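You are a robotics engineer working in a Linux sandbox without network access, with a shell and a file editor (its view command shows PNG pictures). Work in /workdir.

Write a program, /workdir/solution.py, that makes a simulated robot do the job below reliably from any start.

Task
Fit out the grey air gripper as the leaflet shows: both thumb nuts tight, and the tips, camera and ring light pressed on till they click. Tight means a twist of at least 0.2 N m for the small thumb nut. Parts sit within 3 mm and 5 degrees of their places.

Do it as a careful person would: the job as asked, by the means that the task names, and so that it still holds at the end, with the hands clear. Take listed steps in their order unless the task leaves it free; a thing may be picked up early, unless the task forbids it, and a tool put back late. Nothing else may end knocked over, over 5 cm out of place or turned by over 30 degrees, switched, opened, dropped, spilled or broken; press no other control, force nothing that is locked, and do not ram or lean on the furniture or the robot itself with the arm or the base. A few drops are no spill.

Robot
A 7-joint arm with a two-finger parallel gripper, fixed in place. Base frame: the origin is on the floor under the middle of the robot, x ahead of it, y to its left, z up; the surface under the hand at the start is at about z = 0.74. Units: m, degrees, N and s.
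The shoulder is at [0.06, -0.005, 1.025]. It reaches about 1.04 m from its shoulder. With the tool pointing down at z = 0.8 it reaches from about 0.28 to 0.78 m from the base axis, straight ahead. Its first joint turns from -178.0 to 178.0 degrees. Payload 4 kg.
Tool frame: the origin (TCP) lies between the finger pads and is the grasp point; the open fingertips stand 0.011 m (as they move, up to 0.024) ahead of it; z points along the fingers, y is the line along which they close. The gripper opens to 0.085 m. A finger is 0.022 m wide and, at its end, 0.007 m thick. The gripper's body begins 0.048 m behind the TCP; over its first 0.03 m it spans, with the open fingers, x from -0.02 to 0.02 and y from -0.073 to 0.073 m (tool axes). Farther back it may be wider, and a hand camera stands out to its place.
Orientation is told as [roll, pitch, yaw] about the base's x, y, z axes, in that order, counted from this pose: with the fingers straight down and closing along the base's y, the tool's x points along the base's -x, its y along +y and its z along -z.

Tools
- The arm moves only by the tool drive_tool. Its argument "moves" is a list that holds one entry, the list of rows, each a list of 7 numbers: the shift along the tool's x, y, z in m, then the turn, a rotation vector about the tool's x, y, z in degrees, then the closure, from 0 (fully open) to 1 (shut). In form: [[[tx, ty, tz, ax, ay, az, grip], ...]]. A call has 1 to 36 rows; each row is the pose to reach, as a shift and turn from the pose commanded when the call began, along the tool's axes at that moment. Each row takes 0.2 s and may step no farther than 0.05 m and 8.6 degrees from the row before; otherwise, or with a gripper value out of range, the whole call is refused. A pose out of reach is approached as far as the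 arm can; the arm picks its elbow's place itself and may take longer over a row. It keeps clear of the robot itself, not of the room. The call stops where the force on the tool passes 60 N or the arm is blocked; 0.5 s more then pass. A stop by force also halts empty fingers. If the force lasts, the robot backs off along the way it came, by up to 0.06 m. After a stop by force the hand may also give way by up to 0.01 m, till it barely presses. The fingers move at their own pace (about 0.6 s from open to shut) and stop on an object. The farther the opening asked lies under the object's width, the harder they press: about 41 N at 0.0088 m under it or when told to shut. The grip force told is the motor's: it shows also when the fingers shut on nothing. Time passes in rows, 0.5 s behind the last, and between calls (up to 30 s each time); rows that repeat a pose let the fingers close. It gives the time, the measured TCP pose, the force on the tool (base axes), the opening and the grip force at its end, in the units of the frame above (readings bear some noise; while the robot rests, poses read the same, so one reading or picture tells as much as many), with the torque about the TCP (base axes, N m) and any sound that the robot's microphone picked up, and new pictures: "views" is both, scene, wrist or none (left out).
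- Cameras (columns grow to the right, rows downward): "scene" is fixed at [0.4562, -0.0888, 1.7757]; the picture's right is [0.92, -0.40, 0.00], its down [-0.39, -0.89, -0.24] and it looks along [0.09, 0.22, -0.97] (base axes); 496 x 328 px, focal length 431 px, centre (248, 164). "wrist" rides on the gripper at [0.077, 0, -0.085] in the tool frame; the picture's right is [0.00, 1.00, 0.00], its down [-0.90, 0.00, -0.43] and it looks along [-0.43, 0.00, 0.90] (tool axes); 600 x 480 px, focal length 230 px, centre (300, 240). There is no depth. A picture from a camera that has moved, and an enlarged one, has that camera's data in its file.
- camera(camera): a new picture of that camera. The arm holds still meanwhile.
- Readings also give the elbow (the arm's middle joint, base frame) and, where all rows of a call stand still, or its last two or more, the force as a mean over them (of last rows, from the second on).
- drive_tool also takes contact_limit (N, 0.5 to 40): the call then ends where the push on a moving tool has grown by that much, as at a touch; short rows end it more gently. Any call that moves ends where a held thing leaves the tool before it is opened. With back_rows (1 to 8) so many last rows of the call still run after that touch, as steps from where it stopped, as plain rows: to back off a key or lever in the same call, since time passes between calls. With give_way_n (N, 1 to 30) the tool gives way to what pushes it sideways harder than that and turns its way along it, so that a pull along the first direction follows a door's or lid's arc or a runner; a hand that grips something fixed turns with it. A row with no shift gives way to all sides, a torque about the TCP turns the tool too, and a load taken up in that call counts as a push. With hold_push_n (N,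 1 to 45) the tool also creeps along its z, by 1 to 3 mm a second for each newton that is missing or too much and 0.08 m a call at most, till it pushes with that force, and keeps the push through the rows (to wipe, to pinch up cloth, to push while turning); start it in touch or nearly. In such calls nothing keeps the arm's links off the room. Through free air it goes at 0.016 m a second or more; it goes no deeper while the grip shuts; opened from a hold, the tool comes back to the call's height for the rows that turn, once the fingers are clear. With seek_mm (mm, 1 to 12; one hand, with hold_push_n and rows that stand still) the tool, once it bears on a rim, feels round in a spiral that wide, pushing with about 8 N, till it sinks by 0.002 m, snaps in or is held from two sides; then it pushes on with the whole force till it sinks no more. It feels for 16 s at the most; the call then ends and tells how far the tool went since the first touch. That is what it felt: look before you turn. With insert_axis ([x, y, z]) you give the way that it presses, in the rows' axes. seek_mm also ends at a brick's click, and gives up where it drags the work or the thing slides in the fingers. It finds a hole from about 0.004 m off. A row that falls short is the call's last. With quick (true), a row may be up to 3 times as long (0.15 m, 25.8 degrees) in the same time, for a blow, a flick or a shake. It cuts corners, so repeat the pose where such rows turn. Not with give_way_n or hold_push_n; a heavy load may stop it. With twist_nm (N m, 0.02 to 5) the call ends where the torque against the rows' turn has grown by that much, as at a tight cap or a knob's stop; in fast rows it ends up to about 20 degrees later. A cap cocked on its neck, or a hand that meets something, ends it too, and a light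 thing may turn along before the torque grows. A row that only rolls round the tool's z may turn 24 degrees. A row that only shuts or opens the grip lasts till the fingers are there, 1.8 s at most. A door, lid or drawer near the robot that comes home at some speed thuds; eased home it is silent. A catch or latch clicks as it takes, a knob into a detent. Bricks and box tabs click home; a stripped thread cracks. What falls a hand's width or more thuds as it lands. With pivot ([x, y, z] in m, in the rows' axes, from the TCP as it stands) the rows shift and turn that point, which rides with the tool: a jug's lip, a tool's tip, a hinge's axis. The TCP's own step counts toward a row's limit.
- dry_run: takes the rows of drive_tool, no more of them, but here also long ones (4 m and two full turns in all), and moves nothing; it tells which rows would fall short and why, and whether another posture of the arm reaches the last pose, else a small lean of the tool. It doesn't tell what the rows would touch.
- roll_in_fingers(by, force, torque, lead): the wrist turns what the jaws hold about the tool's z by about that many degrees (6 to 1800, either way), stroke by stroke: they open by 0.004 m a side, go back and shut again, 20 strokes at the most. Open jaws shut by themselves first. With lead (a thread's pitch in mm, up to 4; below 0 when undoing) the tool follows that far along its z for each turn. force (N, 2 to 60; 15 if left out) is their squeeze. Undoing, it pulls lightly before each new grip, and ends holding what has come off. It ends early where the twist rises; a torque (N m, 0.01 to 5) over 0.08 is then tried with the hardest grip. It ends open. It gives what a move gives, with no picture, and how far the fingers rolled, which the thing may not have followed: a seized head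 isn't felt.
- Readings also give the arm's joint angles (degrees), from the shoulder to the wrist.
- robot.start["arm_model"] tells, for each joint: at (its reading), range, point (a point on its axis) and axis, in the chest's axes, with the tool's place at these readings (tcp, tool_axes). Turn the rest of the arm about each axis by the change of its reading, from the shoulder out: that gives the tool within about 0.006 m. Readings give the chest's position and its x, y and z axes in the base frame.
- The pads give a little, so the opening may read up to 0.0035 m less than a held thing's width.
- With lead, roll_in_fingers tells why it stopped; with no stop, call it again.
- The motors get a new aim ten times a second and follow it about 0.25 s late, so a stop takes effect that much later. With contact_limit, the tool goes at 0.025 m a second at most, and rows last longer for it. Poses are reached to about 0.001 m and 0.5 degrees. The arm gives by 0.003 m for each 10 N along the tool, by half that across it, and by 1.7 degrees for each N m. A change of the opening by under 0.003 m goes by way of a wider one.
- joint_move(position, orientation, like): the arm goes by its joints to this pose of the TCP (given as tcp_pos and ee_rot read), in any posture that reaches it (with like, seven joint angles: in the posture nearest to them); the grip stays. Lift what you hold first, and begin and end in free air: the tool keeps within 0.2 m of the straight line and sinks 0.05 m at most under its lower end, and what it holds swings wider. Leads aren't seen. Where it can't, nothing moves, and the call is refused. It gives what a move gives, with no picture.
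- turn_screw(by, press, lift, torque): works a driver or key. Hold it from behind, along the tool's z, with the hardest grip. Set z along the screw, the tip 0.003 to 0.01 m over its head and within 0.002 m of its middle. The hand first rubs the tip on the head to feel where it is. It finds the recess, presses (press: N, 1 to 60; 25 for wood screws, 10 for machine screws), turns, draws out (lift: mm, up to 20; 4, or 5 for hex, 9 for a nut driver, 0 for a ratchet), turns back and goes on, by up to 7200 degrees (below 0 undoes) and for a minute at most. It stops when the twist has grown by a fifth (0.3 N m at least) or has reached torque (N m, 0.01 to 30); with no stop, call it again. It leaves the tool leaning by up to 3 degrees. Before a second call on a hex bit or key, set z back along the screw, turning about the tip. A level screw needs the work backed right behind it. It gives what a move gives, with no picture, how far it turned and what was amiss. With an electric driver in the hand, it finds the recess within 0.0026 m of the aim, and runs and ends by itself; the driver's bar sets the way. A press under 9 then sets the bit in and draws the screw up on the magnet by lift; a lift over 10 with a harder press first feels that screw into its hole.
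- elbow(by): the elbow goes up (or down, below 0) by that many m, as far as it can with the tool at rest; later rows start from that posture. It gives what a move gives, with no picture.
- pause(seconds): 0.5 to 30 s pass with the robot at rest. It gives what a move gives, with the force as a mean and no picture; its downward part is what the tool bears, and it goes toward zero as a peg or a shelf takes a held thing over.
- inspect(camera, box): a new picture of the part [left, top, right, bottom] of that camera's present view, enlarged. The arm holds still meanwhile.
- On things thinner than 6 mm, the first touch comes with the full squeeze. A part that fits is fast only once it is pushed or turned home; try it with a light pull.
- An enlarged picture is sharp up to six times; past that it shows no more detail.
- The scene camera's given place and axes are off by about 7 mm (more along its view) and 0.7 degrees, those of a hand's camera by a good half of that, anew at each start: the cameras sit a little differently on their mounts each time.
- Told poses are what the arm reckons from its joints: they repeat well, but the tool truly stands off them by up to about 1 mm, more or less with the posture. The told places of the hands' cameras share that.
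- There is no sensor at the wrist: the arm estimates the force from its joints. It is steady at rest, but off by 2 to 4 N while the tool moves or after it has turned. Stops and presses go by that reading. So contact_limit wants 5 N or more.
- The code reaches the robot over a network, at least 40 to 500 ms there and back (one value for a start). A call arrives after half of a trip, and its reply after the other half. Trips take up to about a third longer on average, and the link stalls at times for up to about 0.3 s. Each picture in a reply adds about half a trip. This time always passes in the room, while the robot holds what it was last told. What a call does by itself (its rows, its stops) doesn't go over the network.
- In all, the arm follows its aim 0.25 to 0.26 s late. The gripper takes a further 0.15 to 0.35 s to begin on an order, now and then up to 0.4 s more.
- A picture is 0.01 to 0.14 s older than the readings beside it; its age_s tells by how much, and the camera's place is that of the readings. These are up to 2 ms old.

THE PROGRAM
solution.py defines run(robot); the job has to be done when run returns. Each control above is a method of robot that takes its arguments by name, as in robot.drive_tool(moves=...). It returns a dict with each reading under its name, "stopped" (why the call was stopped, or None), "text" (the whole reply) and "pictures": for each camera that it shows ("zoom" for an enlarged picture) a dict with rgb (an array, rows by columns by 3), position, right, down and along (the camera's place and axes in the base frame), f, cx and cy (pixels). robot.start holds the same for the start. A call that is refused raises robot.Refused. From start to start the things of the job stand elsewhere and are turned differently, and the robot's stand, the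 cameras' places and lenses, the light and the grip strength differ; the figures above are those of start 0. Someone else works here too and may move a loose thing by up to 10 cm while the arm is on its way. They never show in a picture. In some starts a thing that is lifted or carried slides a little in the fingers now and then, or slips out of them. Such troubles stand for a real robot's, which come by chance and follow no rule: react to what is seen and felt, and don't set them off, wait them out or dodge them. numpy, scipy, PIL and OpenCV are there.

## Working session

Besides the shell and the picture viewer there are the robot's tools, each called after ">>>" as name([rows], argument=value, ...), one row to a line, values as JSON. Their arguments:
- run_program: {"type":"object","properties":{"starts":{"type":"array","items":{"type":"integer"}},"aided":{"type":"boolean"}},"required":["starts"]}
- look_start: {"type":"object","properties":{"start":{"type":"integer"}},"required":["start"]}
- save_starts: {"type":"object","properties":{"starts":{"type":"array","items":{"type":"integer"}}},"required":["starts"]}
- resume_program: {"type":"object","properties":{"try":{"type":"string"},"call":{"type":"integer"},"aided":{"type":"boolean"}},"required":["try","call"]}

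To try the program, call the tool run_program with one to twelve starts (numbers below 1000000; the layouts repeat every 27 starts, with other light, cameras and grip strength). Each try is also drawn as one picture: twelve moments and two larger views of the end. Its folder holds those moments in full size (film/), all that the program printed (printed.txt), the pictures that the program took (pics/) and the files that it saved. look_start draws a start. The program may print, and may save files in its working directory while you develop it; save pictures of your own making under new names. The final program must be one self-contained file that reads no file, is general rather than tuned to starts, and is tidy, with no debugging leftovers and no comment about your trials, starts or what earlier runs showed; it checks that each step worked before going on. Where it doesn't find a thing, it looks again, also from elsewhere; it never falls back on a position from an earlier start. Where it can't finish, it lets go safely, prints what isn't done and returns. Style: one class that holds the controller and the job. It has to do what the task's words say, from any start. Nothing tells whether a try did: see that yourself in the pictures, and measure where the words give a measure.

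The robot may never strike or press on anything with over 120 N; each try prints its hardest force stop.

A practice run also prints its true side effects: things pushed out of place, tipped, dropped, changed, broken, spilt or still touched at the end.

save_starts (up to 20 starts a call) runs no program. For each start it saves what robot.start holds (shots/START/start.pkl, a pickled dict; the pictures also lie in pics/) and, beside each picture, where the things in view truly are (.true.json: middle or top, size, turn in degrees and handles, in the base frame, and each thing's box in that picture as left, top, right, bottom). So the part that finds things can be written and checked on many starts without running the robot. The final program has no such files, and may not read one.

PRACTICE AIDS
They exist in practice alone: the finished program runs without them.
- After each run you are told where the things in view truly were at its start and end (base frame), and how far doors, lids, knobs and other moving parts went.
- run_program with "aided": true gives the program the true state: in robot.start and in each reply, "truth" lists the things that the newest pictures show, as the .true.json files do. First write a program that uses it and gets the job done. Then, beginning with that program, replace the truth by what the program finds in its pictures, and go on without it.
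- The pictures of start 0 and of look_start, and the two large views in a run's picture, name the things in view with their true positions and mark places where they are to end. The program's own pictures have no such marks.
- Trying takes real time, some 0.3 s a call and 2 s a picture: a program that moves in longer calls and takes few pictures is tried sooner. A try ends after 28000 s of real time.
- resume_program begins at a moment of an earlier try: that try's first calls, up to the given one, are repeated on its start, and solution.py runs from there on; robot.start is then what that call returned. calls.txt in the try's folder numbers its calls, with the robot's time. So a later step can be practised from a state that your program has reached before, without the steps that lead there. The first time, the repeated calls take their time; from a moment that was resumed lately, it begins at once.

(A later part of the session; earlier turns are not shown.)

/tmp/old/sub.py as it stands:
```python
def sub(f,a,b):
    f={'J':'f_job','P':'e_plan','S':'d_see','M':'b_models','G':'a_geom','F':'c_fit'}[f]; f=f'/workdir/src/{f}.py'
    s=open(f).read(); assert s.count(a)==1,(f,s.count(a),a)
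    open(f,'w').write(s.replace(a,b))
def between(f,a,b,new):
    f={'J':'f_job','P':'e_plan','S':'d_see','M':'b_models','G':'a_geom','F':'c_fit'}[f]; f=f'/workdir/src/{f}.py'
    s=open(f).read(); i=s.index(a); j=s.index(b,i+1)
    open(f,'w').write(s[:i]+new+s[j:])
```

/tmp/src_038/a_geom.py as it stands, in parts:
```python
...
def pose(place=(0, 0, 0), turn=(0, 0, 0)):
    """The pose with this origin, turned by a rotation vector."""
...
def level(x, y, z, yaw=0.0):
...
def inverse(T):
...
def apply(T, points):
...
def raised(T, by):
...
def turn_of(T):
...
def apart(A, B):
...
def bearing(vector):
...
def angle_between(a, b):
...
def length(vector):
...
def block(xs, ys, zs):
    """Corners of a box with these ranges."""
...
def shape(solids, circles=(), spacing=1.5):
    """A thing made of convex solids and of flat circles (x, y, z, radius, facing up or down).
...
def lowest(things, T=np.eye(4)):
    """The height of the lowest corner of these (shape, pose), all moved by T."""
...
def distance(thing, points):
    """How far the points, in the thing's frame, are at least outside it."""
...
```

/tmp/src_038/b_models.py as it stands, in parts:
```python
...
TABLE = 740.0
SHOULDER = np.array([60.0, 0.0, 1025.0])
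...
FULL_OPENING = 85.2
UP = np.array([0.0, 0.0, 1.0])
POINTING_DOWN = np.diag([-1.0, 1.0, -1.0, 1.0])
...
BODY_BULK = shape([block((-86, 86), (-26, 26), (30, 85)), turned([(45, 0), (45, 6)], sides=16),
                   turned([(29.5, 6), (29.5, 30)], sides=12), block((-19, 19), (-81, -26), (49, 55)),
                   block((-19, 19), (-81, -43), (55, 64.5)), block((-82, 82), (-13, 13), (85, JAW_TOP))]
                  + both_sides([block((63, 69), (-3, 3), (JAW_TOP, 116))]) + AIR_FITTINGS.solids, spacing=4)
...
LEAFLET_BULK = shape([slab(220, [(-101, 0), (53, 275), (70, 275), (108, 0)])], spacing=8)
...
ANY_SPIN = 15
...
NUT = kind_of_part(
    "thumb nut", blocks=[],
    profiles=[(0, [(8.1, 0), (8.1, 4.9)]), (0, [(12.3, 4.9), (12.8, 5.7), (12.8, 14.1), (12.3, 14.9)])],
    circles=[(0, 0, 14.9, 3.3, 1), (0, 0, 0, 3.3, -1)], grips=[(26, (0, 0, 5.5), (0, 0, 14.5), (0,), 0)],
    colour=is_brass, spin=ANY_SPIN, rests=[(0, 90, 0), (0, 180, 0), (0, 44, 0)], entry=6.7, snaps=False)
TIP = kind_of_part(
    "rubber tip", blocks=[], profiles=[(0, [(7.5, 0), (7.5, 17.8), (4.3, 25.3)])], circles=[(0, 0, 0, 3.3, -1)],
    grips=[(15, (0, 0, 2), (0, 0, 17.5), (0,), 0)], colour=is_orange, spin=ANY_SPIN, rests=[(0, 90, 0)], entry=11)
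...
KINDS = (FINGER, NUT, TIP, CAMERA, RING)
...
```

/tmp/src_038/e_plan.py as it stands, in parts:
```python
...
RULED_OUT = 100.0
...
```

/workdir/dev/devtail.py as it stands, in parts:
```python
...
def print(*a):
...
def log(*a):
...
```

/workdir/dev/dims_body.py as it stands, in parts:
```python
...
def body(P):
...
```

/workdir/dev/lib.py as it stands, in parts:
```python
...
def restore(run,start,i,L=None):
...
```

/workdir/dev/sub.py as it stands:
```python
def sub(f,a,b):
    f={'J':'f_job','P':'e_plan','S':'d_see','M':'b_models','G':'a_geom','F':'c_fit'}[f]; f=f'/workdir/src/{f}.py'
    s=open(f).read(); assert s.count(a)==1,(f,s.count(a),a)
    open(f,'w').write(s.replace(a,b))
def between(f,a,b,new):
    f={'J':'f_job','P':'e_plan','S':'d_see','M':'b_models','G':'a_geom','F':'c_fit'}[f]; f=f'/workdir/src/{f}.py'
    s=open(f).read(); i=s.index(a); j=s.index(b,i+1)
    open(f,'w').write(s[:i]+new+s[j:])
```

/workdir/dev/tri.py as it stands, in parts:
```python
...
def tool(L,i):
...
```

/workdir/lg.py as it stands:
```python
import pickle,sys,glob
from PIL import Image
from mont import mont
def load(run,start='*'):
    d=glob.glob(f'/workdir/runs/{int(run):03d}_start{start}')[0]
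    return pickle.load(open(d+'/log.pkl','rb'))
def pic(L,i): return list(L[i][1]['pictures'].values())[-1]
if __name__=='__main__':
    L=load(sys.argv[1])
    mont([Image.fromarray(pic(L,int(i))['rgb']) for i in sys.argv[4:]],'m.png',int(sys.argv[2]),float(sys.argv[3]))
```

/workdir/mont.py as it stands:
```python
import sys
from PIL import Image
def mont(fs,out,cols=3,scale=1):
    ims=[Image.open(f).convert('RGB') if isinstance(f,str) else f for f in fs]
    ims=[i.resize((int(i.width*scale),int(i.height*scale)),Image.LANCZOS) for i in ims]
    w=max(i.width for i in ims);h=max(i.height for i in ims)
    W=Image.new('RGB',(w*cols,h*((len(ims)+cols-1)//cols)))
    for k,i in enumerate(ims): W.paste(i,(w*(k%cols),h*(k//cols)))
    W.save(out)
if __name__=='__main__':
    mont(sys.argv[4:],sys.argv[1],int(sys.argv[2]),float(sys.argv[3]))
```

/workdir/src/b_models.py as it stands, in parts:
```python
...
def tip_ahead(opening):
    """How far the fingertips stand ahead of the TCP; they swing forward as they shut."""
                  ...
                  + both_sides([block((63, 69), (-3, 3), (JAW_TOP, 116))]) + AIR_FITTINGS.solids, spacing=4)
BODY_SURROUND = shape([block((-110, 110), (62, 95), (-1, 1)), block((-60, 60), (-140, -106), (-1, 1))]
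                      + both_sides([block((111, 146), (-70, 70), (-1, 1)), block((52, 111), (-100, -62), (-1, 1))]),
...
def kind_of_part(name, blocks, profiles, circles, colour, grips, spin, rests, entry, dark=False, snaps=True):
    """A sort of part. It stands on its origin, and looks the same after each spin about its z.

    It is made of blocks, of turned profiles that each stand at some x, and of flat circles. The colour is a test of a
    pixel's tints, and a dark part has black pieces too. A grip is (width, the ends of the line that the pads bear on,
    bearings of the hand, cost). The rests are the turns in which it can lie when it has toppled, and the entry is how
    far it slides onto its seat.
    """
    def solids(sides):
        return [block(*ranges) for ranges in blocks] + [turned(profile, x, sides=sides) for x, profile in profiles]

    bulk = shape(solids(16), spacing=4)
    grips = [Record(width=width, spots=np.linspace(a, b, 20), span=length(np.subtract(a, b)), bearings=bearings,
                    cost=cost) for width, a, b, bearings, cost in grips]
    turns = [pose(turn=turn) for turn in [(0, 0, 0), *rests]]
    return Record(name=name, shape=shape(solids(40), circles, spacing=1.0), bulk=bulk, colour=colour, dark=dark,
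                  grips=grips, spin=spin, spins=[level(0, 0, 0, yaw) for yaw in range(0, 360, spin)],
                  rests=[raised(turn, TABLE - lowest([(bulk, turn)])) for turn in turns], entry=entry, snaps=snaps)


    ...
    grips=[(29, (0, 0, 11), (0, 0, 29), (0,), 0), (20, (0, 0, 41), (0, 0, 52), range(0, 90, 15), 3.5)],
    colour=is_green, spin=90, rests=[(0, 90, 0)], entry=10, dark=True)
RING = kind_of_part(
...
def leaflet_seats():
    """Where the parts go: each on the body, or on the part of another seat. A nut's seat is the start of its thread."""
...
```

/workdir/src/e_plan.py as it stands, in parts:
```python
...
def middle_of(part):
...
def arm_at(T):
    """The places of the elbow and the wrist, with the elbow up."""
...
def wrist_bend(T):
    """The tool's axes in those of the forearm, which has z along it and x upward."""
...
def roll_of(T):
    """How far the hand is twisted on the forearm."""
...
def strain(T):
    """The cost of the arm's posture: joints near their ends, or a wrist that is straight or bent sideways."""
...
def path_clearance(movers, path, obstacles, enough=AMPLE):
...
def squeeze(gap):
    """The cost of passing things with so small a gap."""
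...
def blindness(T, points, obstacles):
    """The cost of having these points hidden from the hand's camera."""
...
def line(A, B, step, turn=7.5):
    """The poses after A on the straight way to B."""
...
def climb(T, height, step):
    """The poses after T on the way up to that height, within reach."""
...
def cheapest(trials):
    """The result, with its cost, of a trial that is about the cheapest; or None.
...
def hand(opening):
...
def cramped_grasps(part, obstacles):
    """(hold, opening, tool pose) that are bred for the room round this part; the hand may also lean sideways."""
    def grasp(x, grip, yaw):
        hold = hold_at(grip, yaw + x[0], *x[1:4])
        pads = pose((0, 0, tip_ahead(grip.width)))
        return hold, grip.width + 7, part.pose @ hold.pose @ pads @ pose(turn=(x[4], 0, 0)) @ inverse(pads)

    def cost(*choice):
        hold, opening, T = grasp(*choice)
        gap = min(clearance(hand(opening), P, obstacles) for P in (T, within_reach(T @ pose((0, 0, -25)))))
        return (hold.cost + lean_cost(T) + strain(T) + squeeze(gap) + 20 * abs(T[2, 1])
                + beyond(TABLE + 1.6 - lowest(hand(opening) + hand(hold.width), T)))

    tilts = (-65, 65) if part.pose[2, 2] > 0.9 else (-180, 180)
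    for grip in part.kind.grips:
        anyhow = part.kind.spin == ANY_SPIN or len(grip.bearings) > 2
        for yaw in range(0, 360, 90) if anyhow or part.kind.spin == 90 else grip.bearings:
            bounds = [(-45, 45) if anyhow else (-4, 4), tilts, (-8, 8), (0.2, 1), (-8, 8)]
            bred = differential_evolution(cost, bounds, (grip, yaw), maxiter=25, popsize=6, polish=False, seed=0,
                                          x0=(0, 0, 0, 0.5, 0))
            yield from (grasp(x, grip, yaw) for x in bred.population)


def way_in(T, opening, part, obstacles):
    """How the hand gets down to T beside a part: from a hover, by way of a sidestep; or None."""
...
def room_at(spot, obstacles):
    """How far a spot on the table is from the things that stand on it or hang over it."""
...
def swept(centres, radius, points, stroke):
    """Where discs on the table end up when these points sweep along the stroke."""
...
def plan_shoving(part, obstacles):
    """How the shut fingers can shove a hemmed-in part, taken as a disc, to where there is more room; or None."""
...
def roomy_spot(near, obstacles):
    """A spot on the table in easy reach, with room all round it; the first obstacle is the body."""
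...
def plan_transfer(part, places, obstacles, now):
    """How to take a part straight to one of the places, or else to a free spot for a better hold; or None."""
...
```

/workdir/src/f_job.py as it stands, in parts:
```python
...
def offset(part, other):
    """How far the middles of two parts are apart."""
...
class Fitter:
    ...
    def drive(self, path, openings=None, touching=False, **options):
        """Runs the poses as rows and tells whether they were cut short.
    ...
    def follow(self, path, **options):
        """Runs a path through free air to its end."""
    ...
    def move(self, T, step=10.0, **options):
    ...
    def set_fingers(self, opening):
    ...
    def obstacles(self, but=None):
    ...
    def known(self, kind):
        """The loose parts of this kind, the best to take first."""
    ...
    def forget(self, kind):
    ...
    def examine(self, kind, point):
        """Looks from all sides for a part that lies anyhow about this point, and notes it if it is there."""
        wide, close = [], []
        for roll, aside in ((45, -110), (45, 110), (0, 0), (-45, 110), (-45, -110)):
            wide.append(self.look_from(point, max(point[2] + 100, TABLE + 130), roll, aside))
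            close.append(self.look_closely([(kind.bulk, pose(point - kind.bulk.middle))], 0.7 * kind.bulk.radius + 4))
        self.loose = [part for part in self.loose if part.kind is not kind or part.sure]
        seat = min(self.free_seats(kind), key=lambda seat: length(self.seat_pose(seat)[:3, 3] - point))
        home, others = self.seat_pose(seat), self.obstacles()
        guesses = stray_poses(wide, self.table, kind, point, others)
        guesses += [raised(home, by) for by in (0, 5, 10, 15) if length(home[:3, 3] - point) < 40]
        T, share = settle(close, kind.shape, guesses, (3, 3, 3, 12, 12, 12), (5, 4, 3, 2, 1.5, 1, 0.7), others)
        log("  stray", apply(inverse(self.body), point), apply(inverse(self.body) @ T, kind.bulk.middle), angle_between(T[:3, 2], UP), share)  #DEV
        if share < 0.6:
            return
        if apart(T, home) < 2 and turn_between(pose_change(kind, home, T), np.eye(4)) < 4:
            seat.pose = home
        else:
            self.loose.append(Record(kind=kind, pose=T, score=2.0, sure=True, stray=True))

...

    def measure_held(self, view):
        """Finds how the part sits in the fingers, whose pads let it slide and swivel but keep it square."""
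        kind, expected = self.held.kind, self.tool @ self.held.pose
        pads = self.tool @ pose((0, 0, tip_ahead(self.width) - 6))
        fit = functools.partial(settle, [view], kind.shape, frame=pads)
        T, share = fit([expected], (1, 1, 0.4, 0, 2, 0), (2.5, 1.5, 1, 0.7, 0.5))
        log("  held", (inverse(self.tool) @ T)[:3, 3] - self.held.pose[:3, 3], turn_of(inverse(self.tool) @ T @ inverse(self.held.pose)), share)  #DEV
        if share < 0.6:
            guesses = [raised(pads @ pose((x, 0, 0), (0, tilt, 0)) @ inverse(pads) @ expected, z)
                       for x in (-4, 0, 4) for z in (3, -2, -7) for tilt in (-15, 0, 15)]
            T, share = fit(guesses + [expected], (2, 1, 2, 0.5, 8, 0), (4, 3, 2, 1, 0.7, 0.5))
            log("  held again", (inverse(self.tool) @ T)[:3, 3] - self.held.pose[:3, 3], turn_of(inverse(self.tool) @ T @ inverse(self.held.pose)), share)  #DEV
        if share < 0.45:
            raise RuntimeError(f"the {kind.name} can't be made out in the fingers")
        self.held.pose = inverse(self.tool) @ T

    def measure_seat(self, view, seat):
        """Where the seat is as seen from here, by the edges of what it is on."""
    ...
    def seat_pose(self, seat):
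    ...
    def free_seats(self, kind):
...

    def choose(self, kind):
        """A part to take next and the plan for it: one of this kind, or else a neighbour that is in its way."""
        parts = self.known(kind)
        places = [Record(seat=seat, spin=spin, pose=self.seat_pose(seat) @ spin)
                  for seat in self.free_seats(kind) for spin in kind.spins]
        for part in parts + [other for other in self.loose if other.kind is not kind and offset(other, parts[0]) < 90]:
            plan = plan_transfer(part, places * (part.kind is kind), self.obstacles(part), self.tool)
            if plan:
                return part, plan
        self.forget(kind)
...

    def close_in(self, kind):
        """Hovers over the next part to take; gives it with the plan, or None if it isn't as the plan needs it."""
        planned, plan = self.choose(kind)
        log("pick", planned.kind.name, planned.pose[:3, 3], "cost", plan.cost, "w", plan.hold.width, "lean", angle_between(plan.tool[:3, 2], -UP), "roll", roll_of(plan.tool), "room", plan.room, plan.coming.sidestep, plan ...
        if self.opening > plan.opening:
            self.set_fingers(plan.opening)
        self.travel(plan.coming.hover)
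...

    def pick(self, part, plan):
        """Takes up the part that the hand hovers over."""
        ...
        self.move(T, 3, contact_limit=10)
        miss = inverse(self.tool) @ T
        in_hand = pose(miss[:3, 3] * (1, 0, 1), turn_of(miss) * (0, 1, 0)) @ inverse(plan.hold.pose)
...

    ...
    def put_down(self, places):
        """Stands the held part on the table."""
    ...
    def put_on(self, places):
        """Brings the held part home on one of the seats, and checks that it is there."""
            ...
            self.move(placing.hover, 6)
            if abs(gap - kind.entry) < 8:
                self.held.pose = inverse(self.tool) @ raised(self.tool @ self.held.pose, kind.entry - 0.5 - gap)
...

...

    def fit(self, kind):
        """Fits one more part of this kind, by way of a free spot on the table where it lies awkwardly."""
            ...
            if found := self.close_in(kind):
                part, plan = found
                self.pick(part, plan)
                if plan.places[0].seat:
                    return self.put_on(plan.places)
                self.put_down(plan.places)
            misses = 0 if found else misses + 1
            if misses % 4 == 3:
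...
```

```bash
cd /workdir/dev && export OMP_NUM_THREADS=1 OPENBLAS_NUM_THREADS=1 && python - <<'E'
from sub import *
between('P','def swept(','def roomy_spot(','''def plan_shoving(part, obstacles):
    """How a fingertip can shove a hemmed-in part to where there is more room; or None.

    The hand leans far over. It is shut, or else open with one finger over the other, which gets under an overhang.
    """
    spot, corners = middle_of(part), apply(part.pose, part.kind.bulk.corners)
    room = room_at(spot, obstacles)

    def pushers():
        for opening, rolls in ((0, (0, 90, 180, 270)), (FULL_OPENING, (90, 270))):
            for heading, lean, roll in itertools.product(range(0, 360, 8), (45, 60, 65, 70), rolls):
                T = level(0, 0, 0, heading) @ pose(turn=(0, -lean, 0)) @ POINTING_DOWN @ level(0, 0, 0, roll)
                nose = apply(T, (0, -np.sign(T[2, 1]) * opening / 2, tip_ahead(opening)))
                frame = level(*spot[:2], 0, heading)
                behind_part = apply(frame, (apply(inverse(frame), corners)[:, 0].min() - 2 - 6 * abs(T[2, 0]), 0, 0))
                yield level(*(behind_part - nose)[:2], TABLE + 2 - lowest(hand(opening), T)) @ T, opening, frame

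    def steps(T, opening, stroke):
        path = line(pose(stroke) @ T, T, 5)
        yield max(strain(T), strain(pose(stroke) @ T))
        gap = path_clearance(hand(opening), [pose(stroke) @ T] + path, obstacles)
        yield squeeze(gap)
        coming = way_in(T, opening, part, obstacles + [(part.kind.bulk, part.pose)])
        yield coming.cost if coming else RULED_OUT
        yield blindness(coming.hover, apply(part.pose, part.kind.bulk.points[::4]), obstacles)
        yield Record(tool=T, stroke=stroke, opening=opening, coming=coming, room=gap, places=None)

    trials = []
    for T, opening, frame in pushers():
        for ahead, aside in itertools.product((10, 17, 25, 35, 50), (-7, 0, 7) * bool(strain(T) < RULED_OUT)):
            ends = apply(frame, [(ahead, 0, 0), (ahead, aside, 0)])
            gain = min(room_at(end, obstacles) for end in ends) - room
            if gain > 4:
                trials.append((max(35 - gain, 0), steps(T, opening, ends[1] - frame[:3, 3])))
    return cheapest(trials)


''')
E
cat > t_shove.py <<'E'
from lib import *
def show(F,part,obs):
    t=time.time(); p=plan_shoving(part,obs); B=inverse(F.body)
    print('part',apply(B@part.pose,part.kind.bulk.middle),'%.0fs'%(time.time()-t),end=' ')
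    if p: print('cost %.1f'%(p.cost),'open',p.opening,'A',(B@p.tool)[:3,3],'stroke',B[:3,:3]@p.stroke,'z',(B@p.tool)[:3,2],'x',(B@p.tool)[:3,0],'gap %.1f'%p.room,'span',[round(length(arm_at(T)[1]-SHOULDER)) for T in (p.tool,pose(p.stroke)@p.tool)],p.coming.sidestep,'strain',strain(p.tool),wrist_bend(p.tool)[:,2],'blind',blindness(p.coming.hover, apply(part.pose, part.kind.bulk.points[::4]), obs),flush=True)
    else: print(None,flush=True)
    return p
if __name__=='__main__':
  if sys.argv[1]=='24':
    F,L=restore(38,24,159); part=F.known(TIP)[0]; part.pose=F.body@level(-70,31,0)
    show(F,part,F.obstacles(part)[:2]); show(F,part,F.obstacles(part)[:2]+[(NUT.bulk,F.body@level(-113,-35,0))]); show(F,part,F.obstacles(part))
  else:
    F,L=restore(38,22,134); print([(p.kind.name,(inverse(F.body)@p.pose)[:3,3],p.pose[2,2]) for p in F.loose])
    part=Record(kind=NUT,pose=level(673,-106,740)); show(F,part,F.obstacles(part)[:5])
E
python t_shove.py 24 & python t_shove.py 22; wait
```

```text
part [-70.    31.    12.65] 6s cost 30.1 open 85.2 A [-74.72  28.52  58.39] stroke [11.79 14.11  0.  ] z [ 0.83  0.44 -0.34] x [-0.47  0.89 -0.  ] gap 4.4 span [697, 701] [24.89 13.23 13.26] strain 0.47590708288367295 [-0.38  0.93  0.04] blind 0.16666666666666666
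[('thumb nut', array([54.12, 22.41,  0.63]), np.float64(0.9826247716871149)), ('rubber tip', array([  60.72, -226.68,    0.  ]), np.float64(1.0)), ('rubber tip', array([-276.04, -207.39,    0.  ]), np.float64(1.0)), ('ring light', array([399.36,   3.08,   0.  ]), np.float64(1.0)), ('camera', array([-164.65,  -24.34,    0.  ]), np.float64(1.0))]
part [55.58 23.56  7.45] 11s None
part [-70.    31.    12.65] 7s cost 30.1 open 85.2 A [-74.72  28.52  58.39] stroke [11.79 14.11  0.  ] z [ 0.83  0.44 -0.34] x [-0.47  0.89 -0.  ] gap 4.4 span [697, 701] [24.89 13.23 13.26] strain 0.47590708288367295 [-0.38  0.93  0.04] blind 0.16666666666666666
part [-70.    31.    12.65] 10s None
```

```bash
cd /workdir/dev && export OMP_NUM_THREADS=1 OPENBLAS_NUM_THREADS=1 && cat > t3.py <<'E'
from t_shove import *
F,L=restore(38,24,159); part=F.known(TIP)[0]
obs=F.obstacles(part)[:2]+[(NUT.bulk,F.body@level(-113,-35,0))]
for x,y in eval(sys.argv[1]):
    part.pose=F.body@level(x,y,0)
    show(F,part,obs)
    t=time.time(); p=plan_transfer(part,[],obs,F.tool); print('   transfer %.0fs'%(time.time()-t),p and (round(p.cost,1),round(p.room,1),(inverse(F.body)@p.tool)[:3,2]),flush=True)
E
python t3.py "[(-57,38),(-60,44),(-69,29)]" & python t3.py "[(-40,50),(-30,56),(-45,58)]"; wait
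```

```text
part [-40.    50.    12.65] 7s None
part [-57.    38.    12.65] 8s None
   transfer 3s (np.float64(5.8), np.float64(4.1), array([ 0.,  0., -1.]))
part [-30.    56.    12.65] 6s None
   transfer 1s (np.float64(3.0), 6.0, array([ 0.  ,  0.12, -0.99]))
part [-45.    58.    12.65] 5s None
   transfer 1s (np.float64(2.9), np.float64(5.4), array([ 0.,  0., -1.]))
   transfer 18s (np.float64(25.5), np.float64(1.5), array([-0.12, -0.06, -0.99]))
part [-60.    44.    12.65] 7s cost 38.3 open 85.2 A [-61.35  43.29  52.99] stroke [ 5.59 10.85  0.  ] z [ 0.8   0.42 -0.42] x [-0.47  0.89 -0.  ] gap 2.2 span [696, 702] [40.01 21.27 24.13] strain 0.4467533289966468 [-0.42  0.9   0.11] blind 0.0
   transfer 13s (np.float64(11.9), np.float64(2.9), array([-0.12, -0.05, -0.99]))
part [-69.    29.    12.65] 8s cost 32.1 open 85.2 A [-70.35  28.29  52.99] stroke [11.79 14.11  0.  ] z [ 0.8   0.42 -0.42] x [-0.47  0.89 -0.  ] gap 3.2 span [689, 694] [24.01 12.76 15.68] strain 0.17360331833087458 [-0.43  0.9   0.11] blind 0.6666666666666666
   transfer 12s None
```

```bash
cd /workdir/dev && export OMP_NUM_THREADS=1 OPENBLAS_NUM_THREADS=1 && cat > t3.py <<'E'
from lib import *
K={k.name:k for k in KINDS}
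out=pickle.load(open('layouts2.pkl','rb'))
B,Lf,ps=out[24]; out[27]=(B,Lf,[('rubber tip',B@level(x,y,0)) for x,y in [(-57,38),(-60,44),(-50,50),(-40,58)]])
for i,(B,Lf,ps) in sorted(out.items()):
    if i%2!=int(sys.argv[1]): continue
    fixed=[(BODY_BULK,B),(LEAFLET_BULK,Lf)]; fitted=fixed+[(s.kind.bulk,B@s.local) for s in leaflet_seats()[:4]]
    now=B@level(0,0,250,-90)@POINTING_DOWN
    for n,T in ps:
        r=room_at(T[:3,3],fixed)
        if r<33 and n!='finger':
            t=time.time(); p=plan_transfer(Record(kind=K[n],pose=T),[],fitted,now)
            print(i,n,(inverse(B)@T)[:2,3].round(),round(r),'%.0fs'%(time.time()-t),p and '%.1f room %.1f'%(p.cost,p.room),flush=True)
E
python t3.py 0 > /tmp/a0 & python t3.py 1 > /tmp/a1; wait; sort -n /tmp/a0 /tmp/a1
```

```text
1 ring light [105.  20.] 19 3s 4.3 room 6.0
1 rubber tip [ -31. -107.] 26 0s 0.6 room 6.0
2 rubber tip [ -27. -104.] 23 0s 0.7 room 6.0
3 thumb nut [-82. -66.] 28 1s 1.9 room 6.0
5 camera [ 38. -70.] 19 8s 7.6 room 4.7
5 rubber tip [119. -47.] 33 0s 0.6 room 6.0
6 camera [-53.  52.] 26 3s 5.1 room 5.6
6 rubber tip [ 48. -47.] 9 9s 11.0 room 5.3
7 rubber tip [  17. -101.] 20 2s 2.6 room 6.0
8 thumb nut [ 92. -36.] 10 4s 3.6 room 6.0
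8 thumb nut [-74. -61.] 23 2s 1.9 room 6.0
9 camera [-75. -70.] 32 1s 3.7 room 6.0
10 thumb nut [-48. -71.] 29 4s 3.5 room 5.4
11 rubber tip [-85. -58.] 25 2s 2.9 room 6.0
12 thumb nut [-73.  44.] 18 21s 22.1 room 2.6
13 camera [-90. -60.] 30 0s 2.1 room 6.0
14 rubber tip [116. -30.] 30 0s 1.0 room 6.0
14 thumb nut [  22. -112.] 31 0s 0.6 room 6.0
14 thumb nut [117.  47.] 31 0s 0.6 room 6.0
15 thumb nut [-42. -96.] 23 0s 0.8 room 6.0
17 thumb nut [-93. -61.] 32 1s 1.3 room 6.0
17 thumb nut [95. 39.] 13 4s 3.9 room 6.0
18 rubber tip [-107.    7.] 21 3s 4.1 room 6.0
19 rubber tip [108. -30.] 22 1s 2.1 room 6.0
20 rubber tip [-108.   48.] 22 0s 0.8 room 6.0
20 thumb nut [116. -21.] 30 1s 1.6 room 6.0
21 rubber tip [ -46. -106.] 27 0s 0.6 room 5.8
22 thumb nut [10. 63.] 20 7s 7.7 room 3.1
23 camera [  32. -107.] 26 0s 1.5 room 6.0
23 ring light [ 5. 74.] 29 0s 0.9 room 6.0
24 rubber tip [-69.  30.] 4 17s None
24 thumb nut [-113.  -35.] 27 1s 1.3 room 6.0
26 camera [-116.   35.] 30 0s 1.3 room 6.0
26 ring light [ 46. -91.] 27 1s 1.7 room 6.0
27 rubber tip [-40.  58.] 26 6s 8.1 room 4.6
27 rubber tip [-50.  50.] 24 22s 16.2 room 2.2
27 rubber tip [-57.  38.] 12 18s None
27 rubber tip [-60.  44.] 18 16s None
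```

```bash
cd /workdir/dev && python - <<'E'
from sub import *
between('J','    def choose(self, kind):','    def close_in(','''    def walled_in(self):
        """The parts so close behind the bare body that they have to be moved before anything is fitted."""
        is_bare = all(seat.pose is None for seat in self.seats)
        return [part for part in self.loose
                if is_bare and distance(BODY_LEE, apply(inverse(self.body), [middle_of(part)]))[0] < 0]

    def choose(self, kind):
        """A part to move next and the plan for it: one of this kind, or else a neighbour that is in its way."""
        parts = self.known(kind)
        neighbours = [other for other in self.loose if other.kind is not kind and offset(other, parts[0]) < 90]
        places = [Record(seat=seat, spin=spin, pose=self.seat_pose(seat) @ spin)
                  for seat in self.free_seats(kind) for spin in kind.spins]
        for part in self.walled_in() + parts + neighbours:
            others = self.obstacles(part)
            plan = plan_transfer(part, places * (part.kind is kind), others, self.tool) or plan_shoving(part, others)
            if plan:
                return part, plan
        self.forget(kind)
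        raise RuntimeError(f"the hand can't get at the {kind.name}")

''')
between('J','        log("pick", planned.kind.name','        if self.opening > plan.opening','''        log("pick", planned.kind.name, planned.pose[:3, 3], "cost", plan.cost, "w", plan.places and plan.hold.width, "lean", angle_between(plan.tool[:3, 2], -UP), "roll", roll_of(plan.tool), "room", plan.room, plan.coming.sidestep, plan.leaving.sidestep if plan.places else plan.stroke, "SHOVE" if not plan.places else "direct" if plan.places[0].seat else "REGRASP")  #DEV
''')
sub('J','Hovers over the next part to take;','Hovers over the next part to move;')
between('J','    def pick(self, part, plan):','        miss = inverse(self.tool) @ T','''    def descend(self, plan):
        """Brings the hand down to the part that it hovers over; gives the pose from which it can rise again."""
        if self.opening != plan.opening:
            self.set_fingers(plan.opening)
        corner = pose(plan.coming.sidestep) @ plan.tool
        down = climb(corner, self.aim[2, 3], 8)[::-1]
        self.follow(line(self.aim, down[0], 8) + down[1:] + [corner], contact_limit=10)
        try:
            self.move(plan.tool, 3, contact_limit=10)
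        except RuntimeError:
            self.move(corner, 5)
            raise
        return corner

    def shove(self, part, plan):
        """Shoves the part that the hand hovers over along the table."""
        corner, end = self.descend(plan), pose(plan.stroke) @ plan.tool
        self.drive(line(self.aim, end, 2) + [end], contact_limit=10)
        log("  shoved", (self.tool - end)[:3, 3], self.reply["force"], self.reply["stopped"])  #DEV
        part.pose = pose((self.tool - plan.tool)[:3, 3] * (1, 1, 0)) @ part.pose
        self.follow(line(self.aim, plan.tool, 4) + [plan.tool] + line(plan.tool, corner, 5))

    def pick(self, part, plan):
        """Takes up the part that the hand hovers over."""
        corner, T = self.descend(plan), plan.tool
''')
sub('J','''                part, plan = found
                self.pick(part, plan)
                if plan.places[0].seat:
                    return self.put_on(plan.places)
                self.put_down(plan.places)
            misses''','''                self.carry_out(*found)
            misses''')
sub('J','''    def fit(self, kind):''','''    def carry_out(self, part, plan):
        if not plan.places:
            return self.shove(part, plan)
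        self.pick(part, plan)
        return self.put_on(plan.places) if plan.places[0].seat else self.put_down(plan.places)

    def fit(self, kind):''')
sub('M','BODY_SURROUND = ','BODY_LEE = shape([block((-86, 86), (0, 56), (0, 20))], spacing=50)\nBODY_SURROUND = ')
E
grep -n "def fit(self" -A 22 ../src/f_job.py
```

```text
596:    def fit(self, kind):
597-        """Fits one more part of this kind, by way of a free spot on the table where it lies awkwardly."""
598-        vacancies = wanted = len(self.free_seats(kind))
599-        misses = 0
600-        for _ in range(12):
601-            if len(self.known(kind)) < wanted:
602-                self.search(kind)
603-                wanted = min(len(self.known(kind)), vacancies)
604-            if len(self.free_seats(kind)) < vacancies:
605-                return
606-            if not wanted:
607-                raise RuntimeError(f"no {kind.name} was found")
608-            if found := self.close_in(kind):
609-                self.carry_out(*found)
610-            misses = 0 if found else misses + 1
611-            if misses % 4 == 3:
612-                self.forget(kind)
613-        raise RuntimeError(f"no good hold on the {kind.name} was found")
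614-
615-    # ------------------------------------------------------------------ tightening nuts
616-
617-    def spin_down(self, grip, depth):
618-        """Runs a nut that far down its stud with light strokes about this tool pose; they slip once it is home."""
```

```bash
cd /workdir/dev && python - <<'E'
from sub import *
between('J','    def carry_out(self','    def fit(self, kind):','')
sub('J','''                self.carry_out(*found)
''','''                part, plan = found
                if plan.places:
                    self.pick(part, plan)
                    if plan.places[0].seat:
                        return self.put_on(plan.places)
                    self.put_down(plan.places)
                else:
                    self.shove(part, plan)
''')
E
cat ../src/c_fit.py; cat t2.py | head -40; grep -n "camera" -A 14 ../runs/038_start26/out.txt | sed -n '16,75p' | cut -c1-170
```

```text
# ---------------------------------------------------------------------------- edge fitting


def project(view, points):
    """Array coordinates (column, row) of points in the camera's frame."""
    return view.f * points[..., :2] / np.maximum(points[..., 2:], 1.0) + view.centre


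def in_picture(view, pixels, border=3):
    rows, columns = view.rgb.shape[:2]
    return ((pixels >= border) & (pixels <= (columns - 1 - border, rows - 1 - border))).all(-1)


def visible_edges(view, thing, T, screens=()):
    """Indices of the edge points in sight. T and the screens' poses are in the camera's frame."""
    eye = inverse(T)[:3, 3]
    rays = eye - thing.points
    a, b = ((face * rays).sum(1) > 0 for face in thing.faces)
    index = np.flatnonzero(np.where(thing.sharp, a | b, a != b))
    index = index[in_picture(view, project(view, apply(T, thing.points[index])))]
    index = index[~hidden(thing, eye, thing.points[index])]
    for screen, S in screens:
        back = inverse(S)
        index = index[~hidden(screen, back[:3, 3], apply(back @ T, thing.points[index]), 0.6)]
    return index


def edge_offsets(view, pixels, normals, reach, keep=5):
    """Offsets and strengths of the strongest picture edges along each normal."""
    steps = np.arange(-reach - 2, reach + 3)
    line = pixels[:, None] + steps[:, None] * normals[:, None]
    side = normals[:, None, ::-1] * (1, -1)
    profile = sum(cv2.remap(view.smooth, (line + k * side).astype(np.float32), None, cv2.INTER_LINEAR,
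                            borderMode=cv2.BORDER_REPLICATE) for k in (-1.5, 0, 1.5)) / 3
    slope = length(profile[:, 2:] - profile[:, :-2])
    before, here, after = slope[:, :-2], slope[:, 1:-1], slope[:, 2:]
    contrast = here / (6 + 0.1 * profile[:, 2:-2].mean(2))
    strength = np.where((here > before) & (here >= after) & (contrast > 0.6), contrast / (contrast + 1.5), 0)
    offset = steps[2:-2] + 0.5 * (after - before) / np.maximum(2 * here - before - after, 1e-6)
    best = np.argsort(-strength, axis=1)[:, :keep]
    strength = np.take_along_axis(strength, best, 1)
    return np.where(strength > 0, np.take_along_axis(offset, best, 1), 1e3), strength


def fit_edges(sightings, spread, reaches, start=None):
    """Finds the parameters that lay the shapes' edges on the pictures' edges.

    A sighting is (view, shape, function from the parameters to its pose in the camera's frame, screens).
    The spread is the parameters' expected size and the reaches are the search widths, round by round.
    Returns the parameters and, for each sighting, the share of its edges that was found.
    """
    spread = np.asarray(spread, float)
    x = np.zeros(len(spread)) if start is None else np.array(start, float)
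    shares = np.zeros(len(sightings))
    for reach in reaches:
        terms = []
        for number, (view, thing, place, screens) in enumerate(sightings):
            T = place(x)
            index = visible_edges(view, thing, T, screens)
            if len(index) < 8:
                continue
            points = thing.points[index]
            pixels = project(view, apply(T, points))
            along = project(view, apply(T, points + 0.1 * thing.tangents[index])) - pixels
            normals = along[:, ::-1] * (1, -1) / np.maximum(length(along), 1e-9)[:, None]
            scale = view.f / np.median(apply(T, points)[:, 2])
            slopes = np.stack([((project(view, apply(place(x + step), points)) - pixels) * normals).sum(1) / 0.01
                               for step in 0.01 * np.eye(len(x))], axis=1)
            width = int(max(3, reach * scale))
            weight = np.clip(length(along) / (0.1 * scale), 0, 1) * thing.weights[index]
            terms.append((number, slopes, *edge_offsets(view, pixels, normals, width), width, scale, weight))
        change = np.zeros(len(x))
        for narrowing in (0.6, 0.5, 0.4, 0.3, 0.25):
            normal, right = np.diag(spread ** -2.0), -x / spread ** 2
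            for number, slopes, offsets, strengths, width, scale, weight in terms:
                sigma = narrowing * width
                miss = offsets - (slopes @ change)[:, None]
                belief = strengths ** 2 * np.exp(-0.5 * (miss / sigma) ** 2)
                total = belief.sum(1) + 1e-12
                trust = weight * total / (total + 0.08) / max(sigma, 0.25 * scale) ** 2
                normal += slopes.T @ (slopes * trust[:, None])
                right += slopes.T @ (trust * (belief * offsets).sum(1) / total)
                shares[number] = np.average(np.abs(miss).min(1) < max(1.2, 0.4 * scale), weights=weight + 1e-9)
            change = np.linalg.solve(normal, right)
        x += change
    return x, shares

from lib import *
import lib
lib.WRIST_REACH=733.
F,L=restore(38,24,159)
part=F.known(TIP)[0]; obs=F.obstacles(part)[:2]
part.pose=F.body@level(-70,31,0); grip=TIP.grips[0]
def grasp(x):
    hold = hold_at(grip, x[0], *x[1:4])
    pads = pose((0, 0, tip_ahead(grip.width)))
    return hold, grip.width + 5, raised(part.pose @ hold.pose @ pads @ pose(turn=(x[4], 0, 0)) @ inverse(pads),x[5])
def cost(x,v=0):
    hold,opening,T=grasp(x)
    gap=min(clearance(hand(o),T,obs) for o in (opening,15))
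    span=length(arm_at(T)[1]-SHOULDER); low=lowest(hand(opening),T)-TABLE
    if v: print(x,'gap',gap,'span',span,'low',low,'hold',hold.cost,(inverse(F.body)@T)[:3,2])
    return -gap+max(span-733,0)*0.2+max(1-low,0)+max(hold.cost-5,0)*0.1
for yaw in eval(sys.argv[1]):
    r=differential_evolution(cost,[(yaw-50,yaw+50),(-70,70),(-9,9),(0.2,1),(-30,30),(0,8)],maxiter=120,popsize=10,polish=False,seed=1,tol=1e-4)
    cost(r.x,1)
--
147:[244 557s] pick camera [635.29 117.43 740.  ] cost 3.83 w 20 lean 0.00 roll -96.52 room 6.00 [0. 0. 3.] [0. 0. 3.] direct
148-[248 562s]   part [635.05 116.77 740.  ] [ 0.    0.   33.75] 0.87 (0.83, 0.83)
149-[248 562s]   rival [635.05 116.78 740.  ] [ 0.    0.   33.77] 0.87
150-[252 570s]   grip 19.60 [-0.15  0.22  0.51] [2.3, 1.2, -2.4]
151-[256 577s]   held [1.51 0.33 0.75] [ 0.   -0.51 -0.  ] 0.87
152-[256 577s]   seat [ 0.03 -0.26 -0.1 ] -0.15 0.91
153-[258 581s]   lower [ 0.05  0.17 12.26] [0.7, 0.2, -0.8] True 2
154-[261 583s]   held [-1.91 -0.05 -0.06] [ 0.   -0.06 -0.  ] 0.86
155-[261 583s]   seat [-0.24 -0.18 -0.07] -0.13 0.90
156-[263 587s]   lower [ 0.39 -0.37  7.73] [-0.5, 0.3, 0.8] True 2
157-[267 591s]   held [0.86 0.01 0.43] [-0.   -0.05 -0.  ] 0.87
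158-[267 591s]   seat [-0.34 -0.31 -0.05] -0.13 0.91
159-[269 594s]   lower [0.15 0.04 9.06] [-0.7, 0.5, 0.3] True 2
160-[272 597s]   held [0.03 0.   0.34] [-0.   -0.04  0.  ] 0.87
161-[272 597s]   seat [-0.2  -0.02 -0.05] -0.13 0.91
--
175:Setback: the camera does not go onto its seat @296
176:[307 645s] pick camera [440.15 161.66 740.  ] cost 3.00 w 29 lean 15.00 roll 72.44 room 6.00 [0. 0. 3.] [0. 0. 3.] direct
177-[312 654s]   part [439.93 161.73 740.  ] [ 0.    0.   -4.13] 0.88 (0.92, 0.8)
178-[312 654s]   rival [439.93 161.73 740.  ] [ 0.    0.   85.86] 0.88
179-[315 662s]   grip 28.80 [0.16 0.06 0.53] [0.1, -0.7, 0.9]
180-[319 669s]   held [1.21 0.32 0.66] [ 0.    0.12 -0.  ] 0.89
181-[319 669s]   seat [ 0.08 -0.17 -0.07] 0.07 0.93
182-[321 673s]   lower [ 1.31 -0.34  3.43] [3.4, -0.1, -1.8] True 3
183-[325 677s]   seated [ 0.08 -0.15  0.  ] 0.11 0.99
184-[325 677s] pick ring light [509.49 -45.2  740.  ] cost 2.21 w 44 lean 15.00 roll 72.13 room 6.00 [0. 0. 3.] [0. 0. 3.] direct
185-[329 682s]   part [509.48 -45.26 740.  ] [0.   0.   0.06] 0.96 (0.81, 0.74)
186-[333 691s]   grip 43.60 [-0.56  0.5   0.4 ] [0.5, 0.4, -1.1]
187-[337 697s]   held [0.22 0.24 0.03] [-0.   -0.19  0.  ] 0.97
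188-[337 697s]   seat [-1.16  0.83 -0.01] 0.14 1.00
189-[339 702s]    ! ['heard: pop']
190-[339 702s]   lower [0.2  0.39 4.62] [1.3, -1.7, -2.2] True 2
--
202:[349 714s] final camera [ 0.1  -0.19  0.  ] 0.15 0.82
203-[349 714s] final ring light [ 0.15 -0.19 -0.15] 0.00 0.98
204-The air gripper is fitted out.
```

```bash
cd /workdir/dev && export OMP_NUM_THREADS=1 OPENBLAS_NUM_THREADS=1 && python - <<'E'
from sub import *
between('J','    def measure_held(self, view):','        if share < 0.6:\n            guesses = [raised(pads','''    def measure_held(self, view):
        """Finds how the upright part sits in the fingers, whose pads let it slide and swivel but keep it square.

        A slide downward looks much like a shift sideways, and is the likelier of the two when it is large.
        """
        kind, expected = self.held.kind, self.tool @ self.held.pose
        pads = self.tool @ pose((0, 0, tip_ahead(self.width) - 6), (0, bearing(self.held.pose[[2, 0], 2]), 0))
        spin = 2 * any(grip.round and grip.width == self.held.width for grip in kind.grips)
        fit = functools.partial(settle, [view], kind.shape, frame=pads)
        T, share = fit([expected], (1, 1, 0.4, 0, 2, spin), (2.5, 1.5, 1, 0.7, 0.5))
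        log("  held", (inverse(self.tool) @ T)[:3, 3] - self.held.pose[:3, 3], turn_of(inverse(self.tool) @ T @ inverse(self.held.pose)), share)  #DEV
        if apart(T, expected) > 1:
            slid, slid_share = fit([expected], (0.5, 1, 3, 0, 2, spin), (2.5, 1.5, 1, 0.7, 0.5))
            log("  held slid", (inverse(self.tool) @ slid)[:3, 3] - self.held.pose[:3, 3], slid_share)  #DEV
            if slid[2, 3] < expected[2, 3] and slid_share > share - 0.02:
                T, share = slid, slid_share
''')
sub('J','if abs(gap - kind.entry) < 8:','if 0.7 < gap - kind.entry < 8:')
sub('M','''                    cost=cost) for width''','''                    round=len(bearings) > 2, cost=cost) for width''')
sub('M','rests=[(0, 90, 0)], entry=10, dark=True','rests=[(0, 90, 0)], entry=10.6, dark=True')
sub('P','part.kind.spin == ANY_SPIN or len(grip.bearings) > 2','part.kind.spin == ANY_SPIN or grip.round')
E
python gaps.py "thumb nut" 30 400 | tail -30; grep -n "def refine" -A 32 ../src/d_see.py
```

```text
106:def refine(views, thing, T, spread, reaches, others=(), frame=None):
107-    """The pose near T that fits the pictures' edges, and the share of its edges that was found.
108-
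109-    The spread tells how far it may shift along and turn about the frame's axes. The other things may screen it.
110-    """
111-    middle = apply(T, thing.middle)
112-    frame = pose(middle) if frame is None else frame
113-    local, free = inverse(frame) @ T, np.flatnonzero(spread)
114-
115-    def moved(x):
116-        change = np.zeros(6)
117-        change[free] = x[:-1]
118-        return frame @ pose(change[:3], change[3:]) @ local
119-
120-    def sighting(view):
121-        # The last parameter slides it along the line of sight, since blur alters how large a thing looks.
122-        back = inverse(view.camera)
123-        ray = apply(back, middle) / length(apply(back, middle))
124-        return view, thing, lambda x: pose(ray * x[-1]) @ back @ moved(x), seen_from(view, others)
125-
126-    x, shares = fit_edges([sighting(view) for view in views], [*np.asarray(spread)[free], 40 / thing.radius], reaches)
127-    return moved(x), shares.mean()
128-
129-
130-def colour_mask(kind, tint):
131-    """The pixels of the part's colour, with the shaded ones beside them."""
132-    own = kind.colour(*tint)
133-    beside = cv2.dilate(own.view(np.uint8), np.ones((5, 5), np.uint8)) > 0
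134-    return own | (beside & (tint[2] < -0.4)) | (kind.dark & (tint[2] < -0.8))
135-
136-
137-def part_masks(view, table, kind, others):
138-    """The pixels that may show the part, and those that would show it if it were there."""
```

```bash
cd /workdir/dev && export OMP_NUM_THREADS=1 OPENBLAS_NUM_THREADS=1 && cat slips.py; for r in 024 025 026 027 028 029 030 031 032 033 034 035 036 037 038; do for d in ../runs/${r}_start*; do n=$(grep -c "slipped" $d/out.txt); [ $n -gt 0 ] && echo "$d $(grep -o 'the [a-z ]* slipped' $d/out.txt | tr '\n' ';') $(tail -1 $d/out.txt | cut -c1-60)"; done; done; for r in 024 025 026 027 028 029 030 031 032 033 034 035 036 037 038; do echo -n "$r:$(ls -d ../runs/${r}_start* | wc -l) "; done
```

```text
import sys,glob,pickle,re,numpy as np
for d in sorted(glob.glob('/workdir/runs/0*_start*')):
    r=int(d.split('/')[-1][:3])
    if not int(sys.argv[1])<=r<=int(sys.argv[2]): continue
    try: out=open(d+'/out.txt').read()
    except: continue
    ev=re.findall(r'Setback: (the .* (?:left the fingers|slipped.*|sits badly.*|can.t be made.*)) @(\d+)',out)
    if not ev: continue
    L=pickle.load(open(d+'/log.pkl','rb'))
    b=np.array([float(x) for x in re.search(r'calib \[ *(\S+) +(\S+?) *\]',out).groups()])
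    for e,i in ev:
        i=int(i); g=max(int(x) for x in re.findall(r'\[(\d+) \d+s\] +grip',out) if int(x)<=i)
        while 'tcp_pos' not in L[i][2]: i-=1
        p=np.array(L[i][2]['tcp_pos'])*1000; q=np.array(L[g][2]['tcp_pos'])*1000
        print(d[14:],e[4:30],'from body %.0f (picked at %.0f) z %.0f width %.1f'%(np.linalg.norm(p[:2]-b),np.linalg.norm(q[:2]-b),p[2]-740,L[i][2]['grip_width']*1000))
../runs/028_start31 the finger slipped; Not done: thumb nut, rubber tip, rubber tip, camera, ring li
../runs/028_start42 the finger slipped;the finger slipped; 
../runs/028_start44 the thumb nut slipped; Not done: rubber tip, camera, ring light
../runs/036_start54 the thumb nut slipped; The air gripper is fitted out.
../runs/036_start57 the thumb nut slipped; The air gripper is fitted out.
../runs/036_start58 the rubber tip slipped;the rubber tip slipped; The air gripper is fitted out.
../runs/036_start63 the finger slipped;the finger slipped;the finger slipped;the rubber tip slipped;the ring light slipped; The air gripper is fitted out.
../runs/036_start64 the camera slipped; The air gripper is fitted out.
../runs/036_start65 the thumb nut slipped; The air gripper is fitted out.
../runs/038_start20 the finger slipped; The air gripper is fitted out.
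../runs/038_start21 the thumb nut slipped; Not done: thumb nut, rubber tip, rubber tip, camera, ring li
../runs/038_start22 the thumb nut slipped; Not done: thumb nut, rubber tip, rubber tip, camera, ring li
../runs/038_start67 the camera slipped; The air gripper is fitted out.
../runs/038_start68 the finger slipped; The air gripper is fitted out.
../runs/038_start69 the camera slipped; The air gripper is fitted out.
../runs/038_start87 the rubber tip slipped;the camera slipped; The air gripper is fitted out.
024:6 025:12 026:12 027:6 028:10 029:1 030:1 031:1 032:1 033:1 034:1 035:1 036:12 037:1 038:12 grep: ../runs/037_start0/out.txt: No such file or directory
bash: [: -gt: unary operator expected
```

```bash
cd /workdir/dev && export OMP_NUM_THREADS=1 OPENBLAS_NUM_THREADS=1 && python slips.py 36 38; cat x_drop.py
```

```text
036_start54 thumb nut slipped from body 148 (picked at 229) z 222 width 0.0
036_start57 thumb nut slipped from body 202 (picked at 202) z 223 width 0.0
036_start58 rubber tip slipped from body 161 (picked at 161) z 63 width 0.0
036_start58 rubber tip slipped from body 242 (picked at 145) z 113 width 0.0
036_start63 finger slipped from body 23 (picked at 274) z 204 width 0.0
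036_start63 finger slipped from body 257 (picked at 258) z 82 width 5.6
036_start63 finger slipped from body 263 (picked at 258) z 173 width 0.0
036_start63 rubber tip slipped from body 22 (picked at 227) z 229 width 0.0
036_start63 ring light slipped from body 159 (picked at 383) z 152 width 0.0
036_start64 camera slipped from body 191 (picked at 191) z 77 width 0.0
036_start65 thumb nut slipped from body 255 (picked at 264) z 184 width 0.0
038_start20 finger slipped from body 18 (picked at 76) z 187 width 0.0
038_start21 thumb nut slipped from body 50 (picked at 323) z 222 width 0.0
038_start22 thumb nut slipped from body 68 (picked at 68) z 195 width 0.0
038_start67 camera slipped from body 80 (picked at 118) z 166 width 0.0
038_start68 finger slipped from body 106 (picked at 189) z 183 width 0.0
038_start69 camera slipped from body 105 (picked at 292) z 244 width 0.0
038_start87 rubber tip slipped from body 22 (picked at 203) z 228 width 0.0
038_start87 camera slipped from body 203 (picked at 203) z 73 width 20.0

# ---- dev: drops on purpose
MAX_CALLS = 900
SETBACKS_ALLOWED = 18
_pick = Fitter.pick
_count = {}
def _dropping_pick(self, part, plan):
    _pick(self, part, plan); kind, places = part.kind, plan.places
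    rng = np.random.default_rng(int(self.reply['time'] * 1000))
    key = (kind.name, sum(seat.fast for seat in self.seats))
    if key not in _count and places[0].seat:
        _count[key] = 1
        if rng.random() > SHARE: return places
        if rng.random() < OVER_BODY:
            goal = plan_placing(kind, self.held.width, inverse(self.held.pose), places, self.obstacles(), self.tool).hover
            way = (self.aim - goal)[:3, 3] * (1, 1, 0)
            self.travel(pose(way / length(way) * rng.uniform(0, 5) ** 2 + rng.uniform(0, 25) * UP) @ goal)
        else:
            self.follow(climb(self.aim, self.aim[2, 3] + rng.uniform(10, 140), 20))
        self.held = None
        self.drive([self.aim] * 4, [self.width + 5] * 4, views='wrist')
        print('LANDED', [(np.round(apply(inverse(self.body), 1000 * np.array(t['centre']))).tolist(), t['tilt']) for t in self.reply['truth'] if kind.name in t['name']])
        raise RuntimeError('TEST DROP ' + kind.name)
    return places
Fitter.pick = _dropping_pick
OVER_BODY = 1
SHARE = 0.6
```

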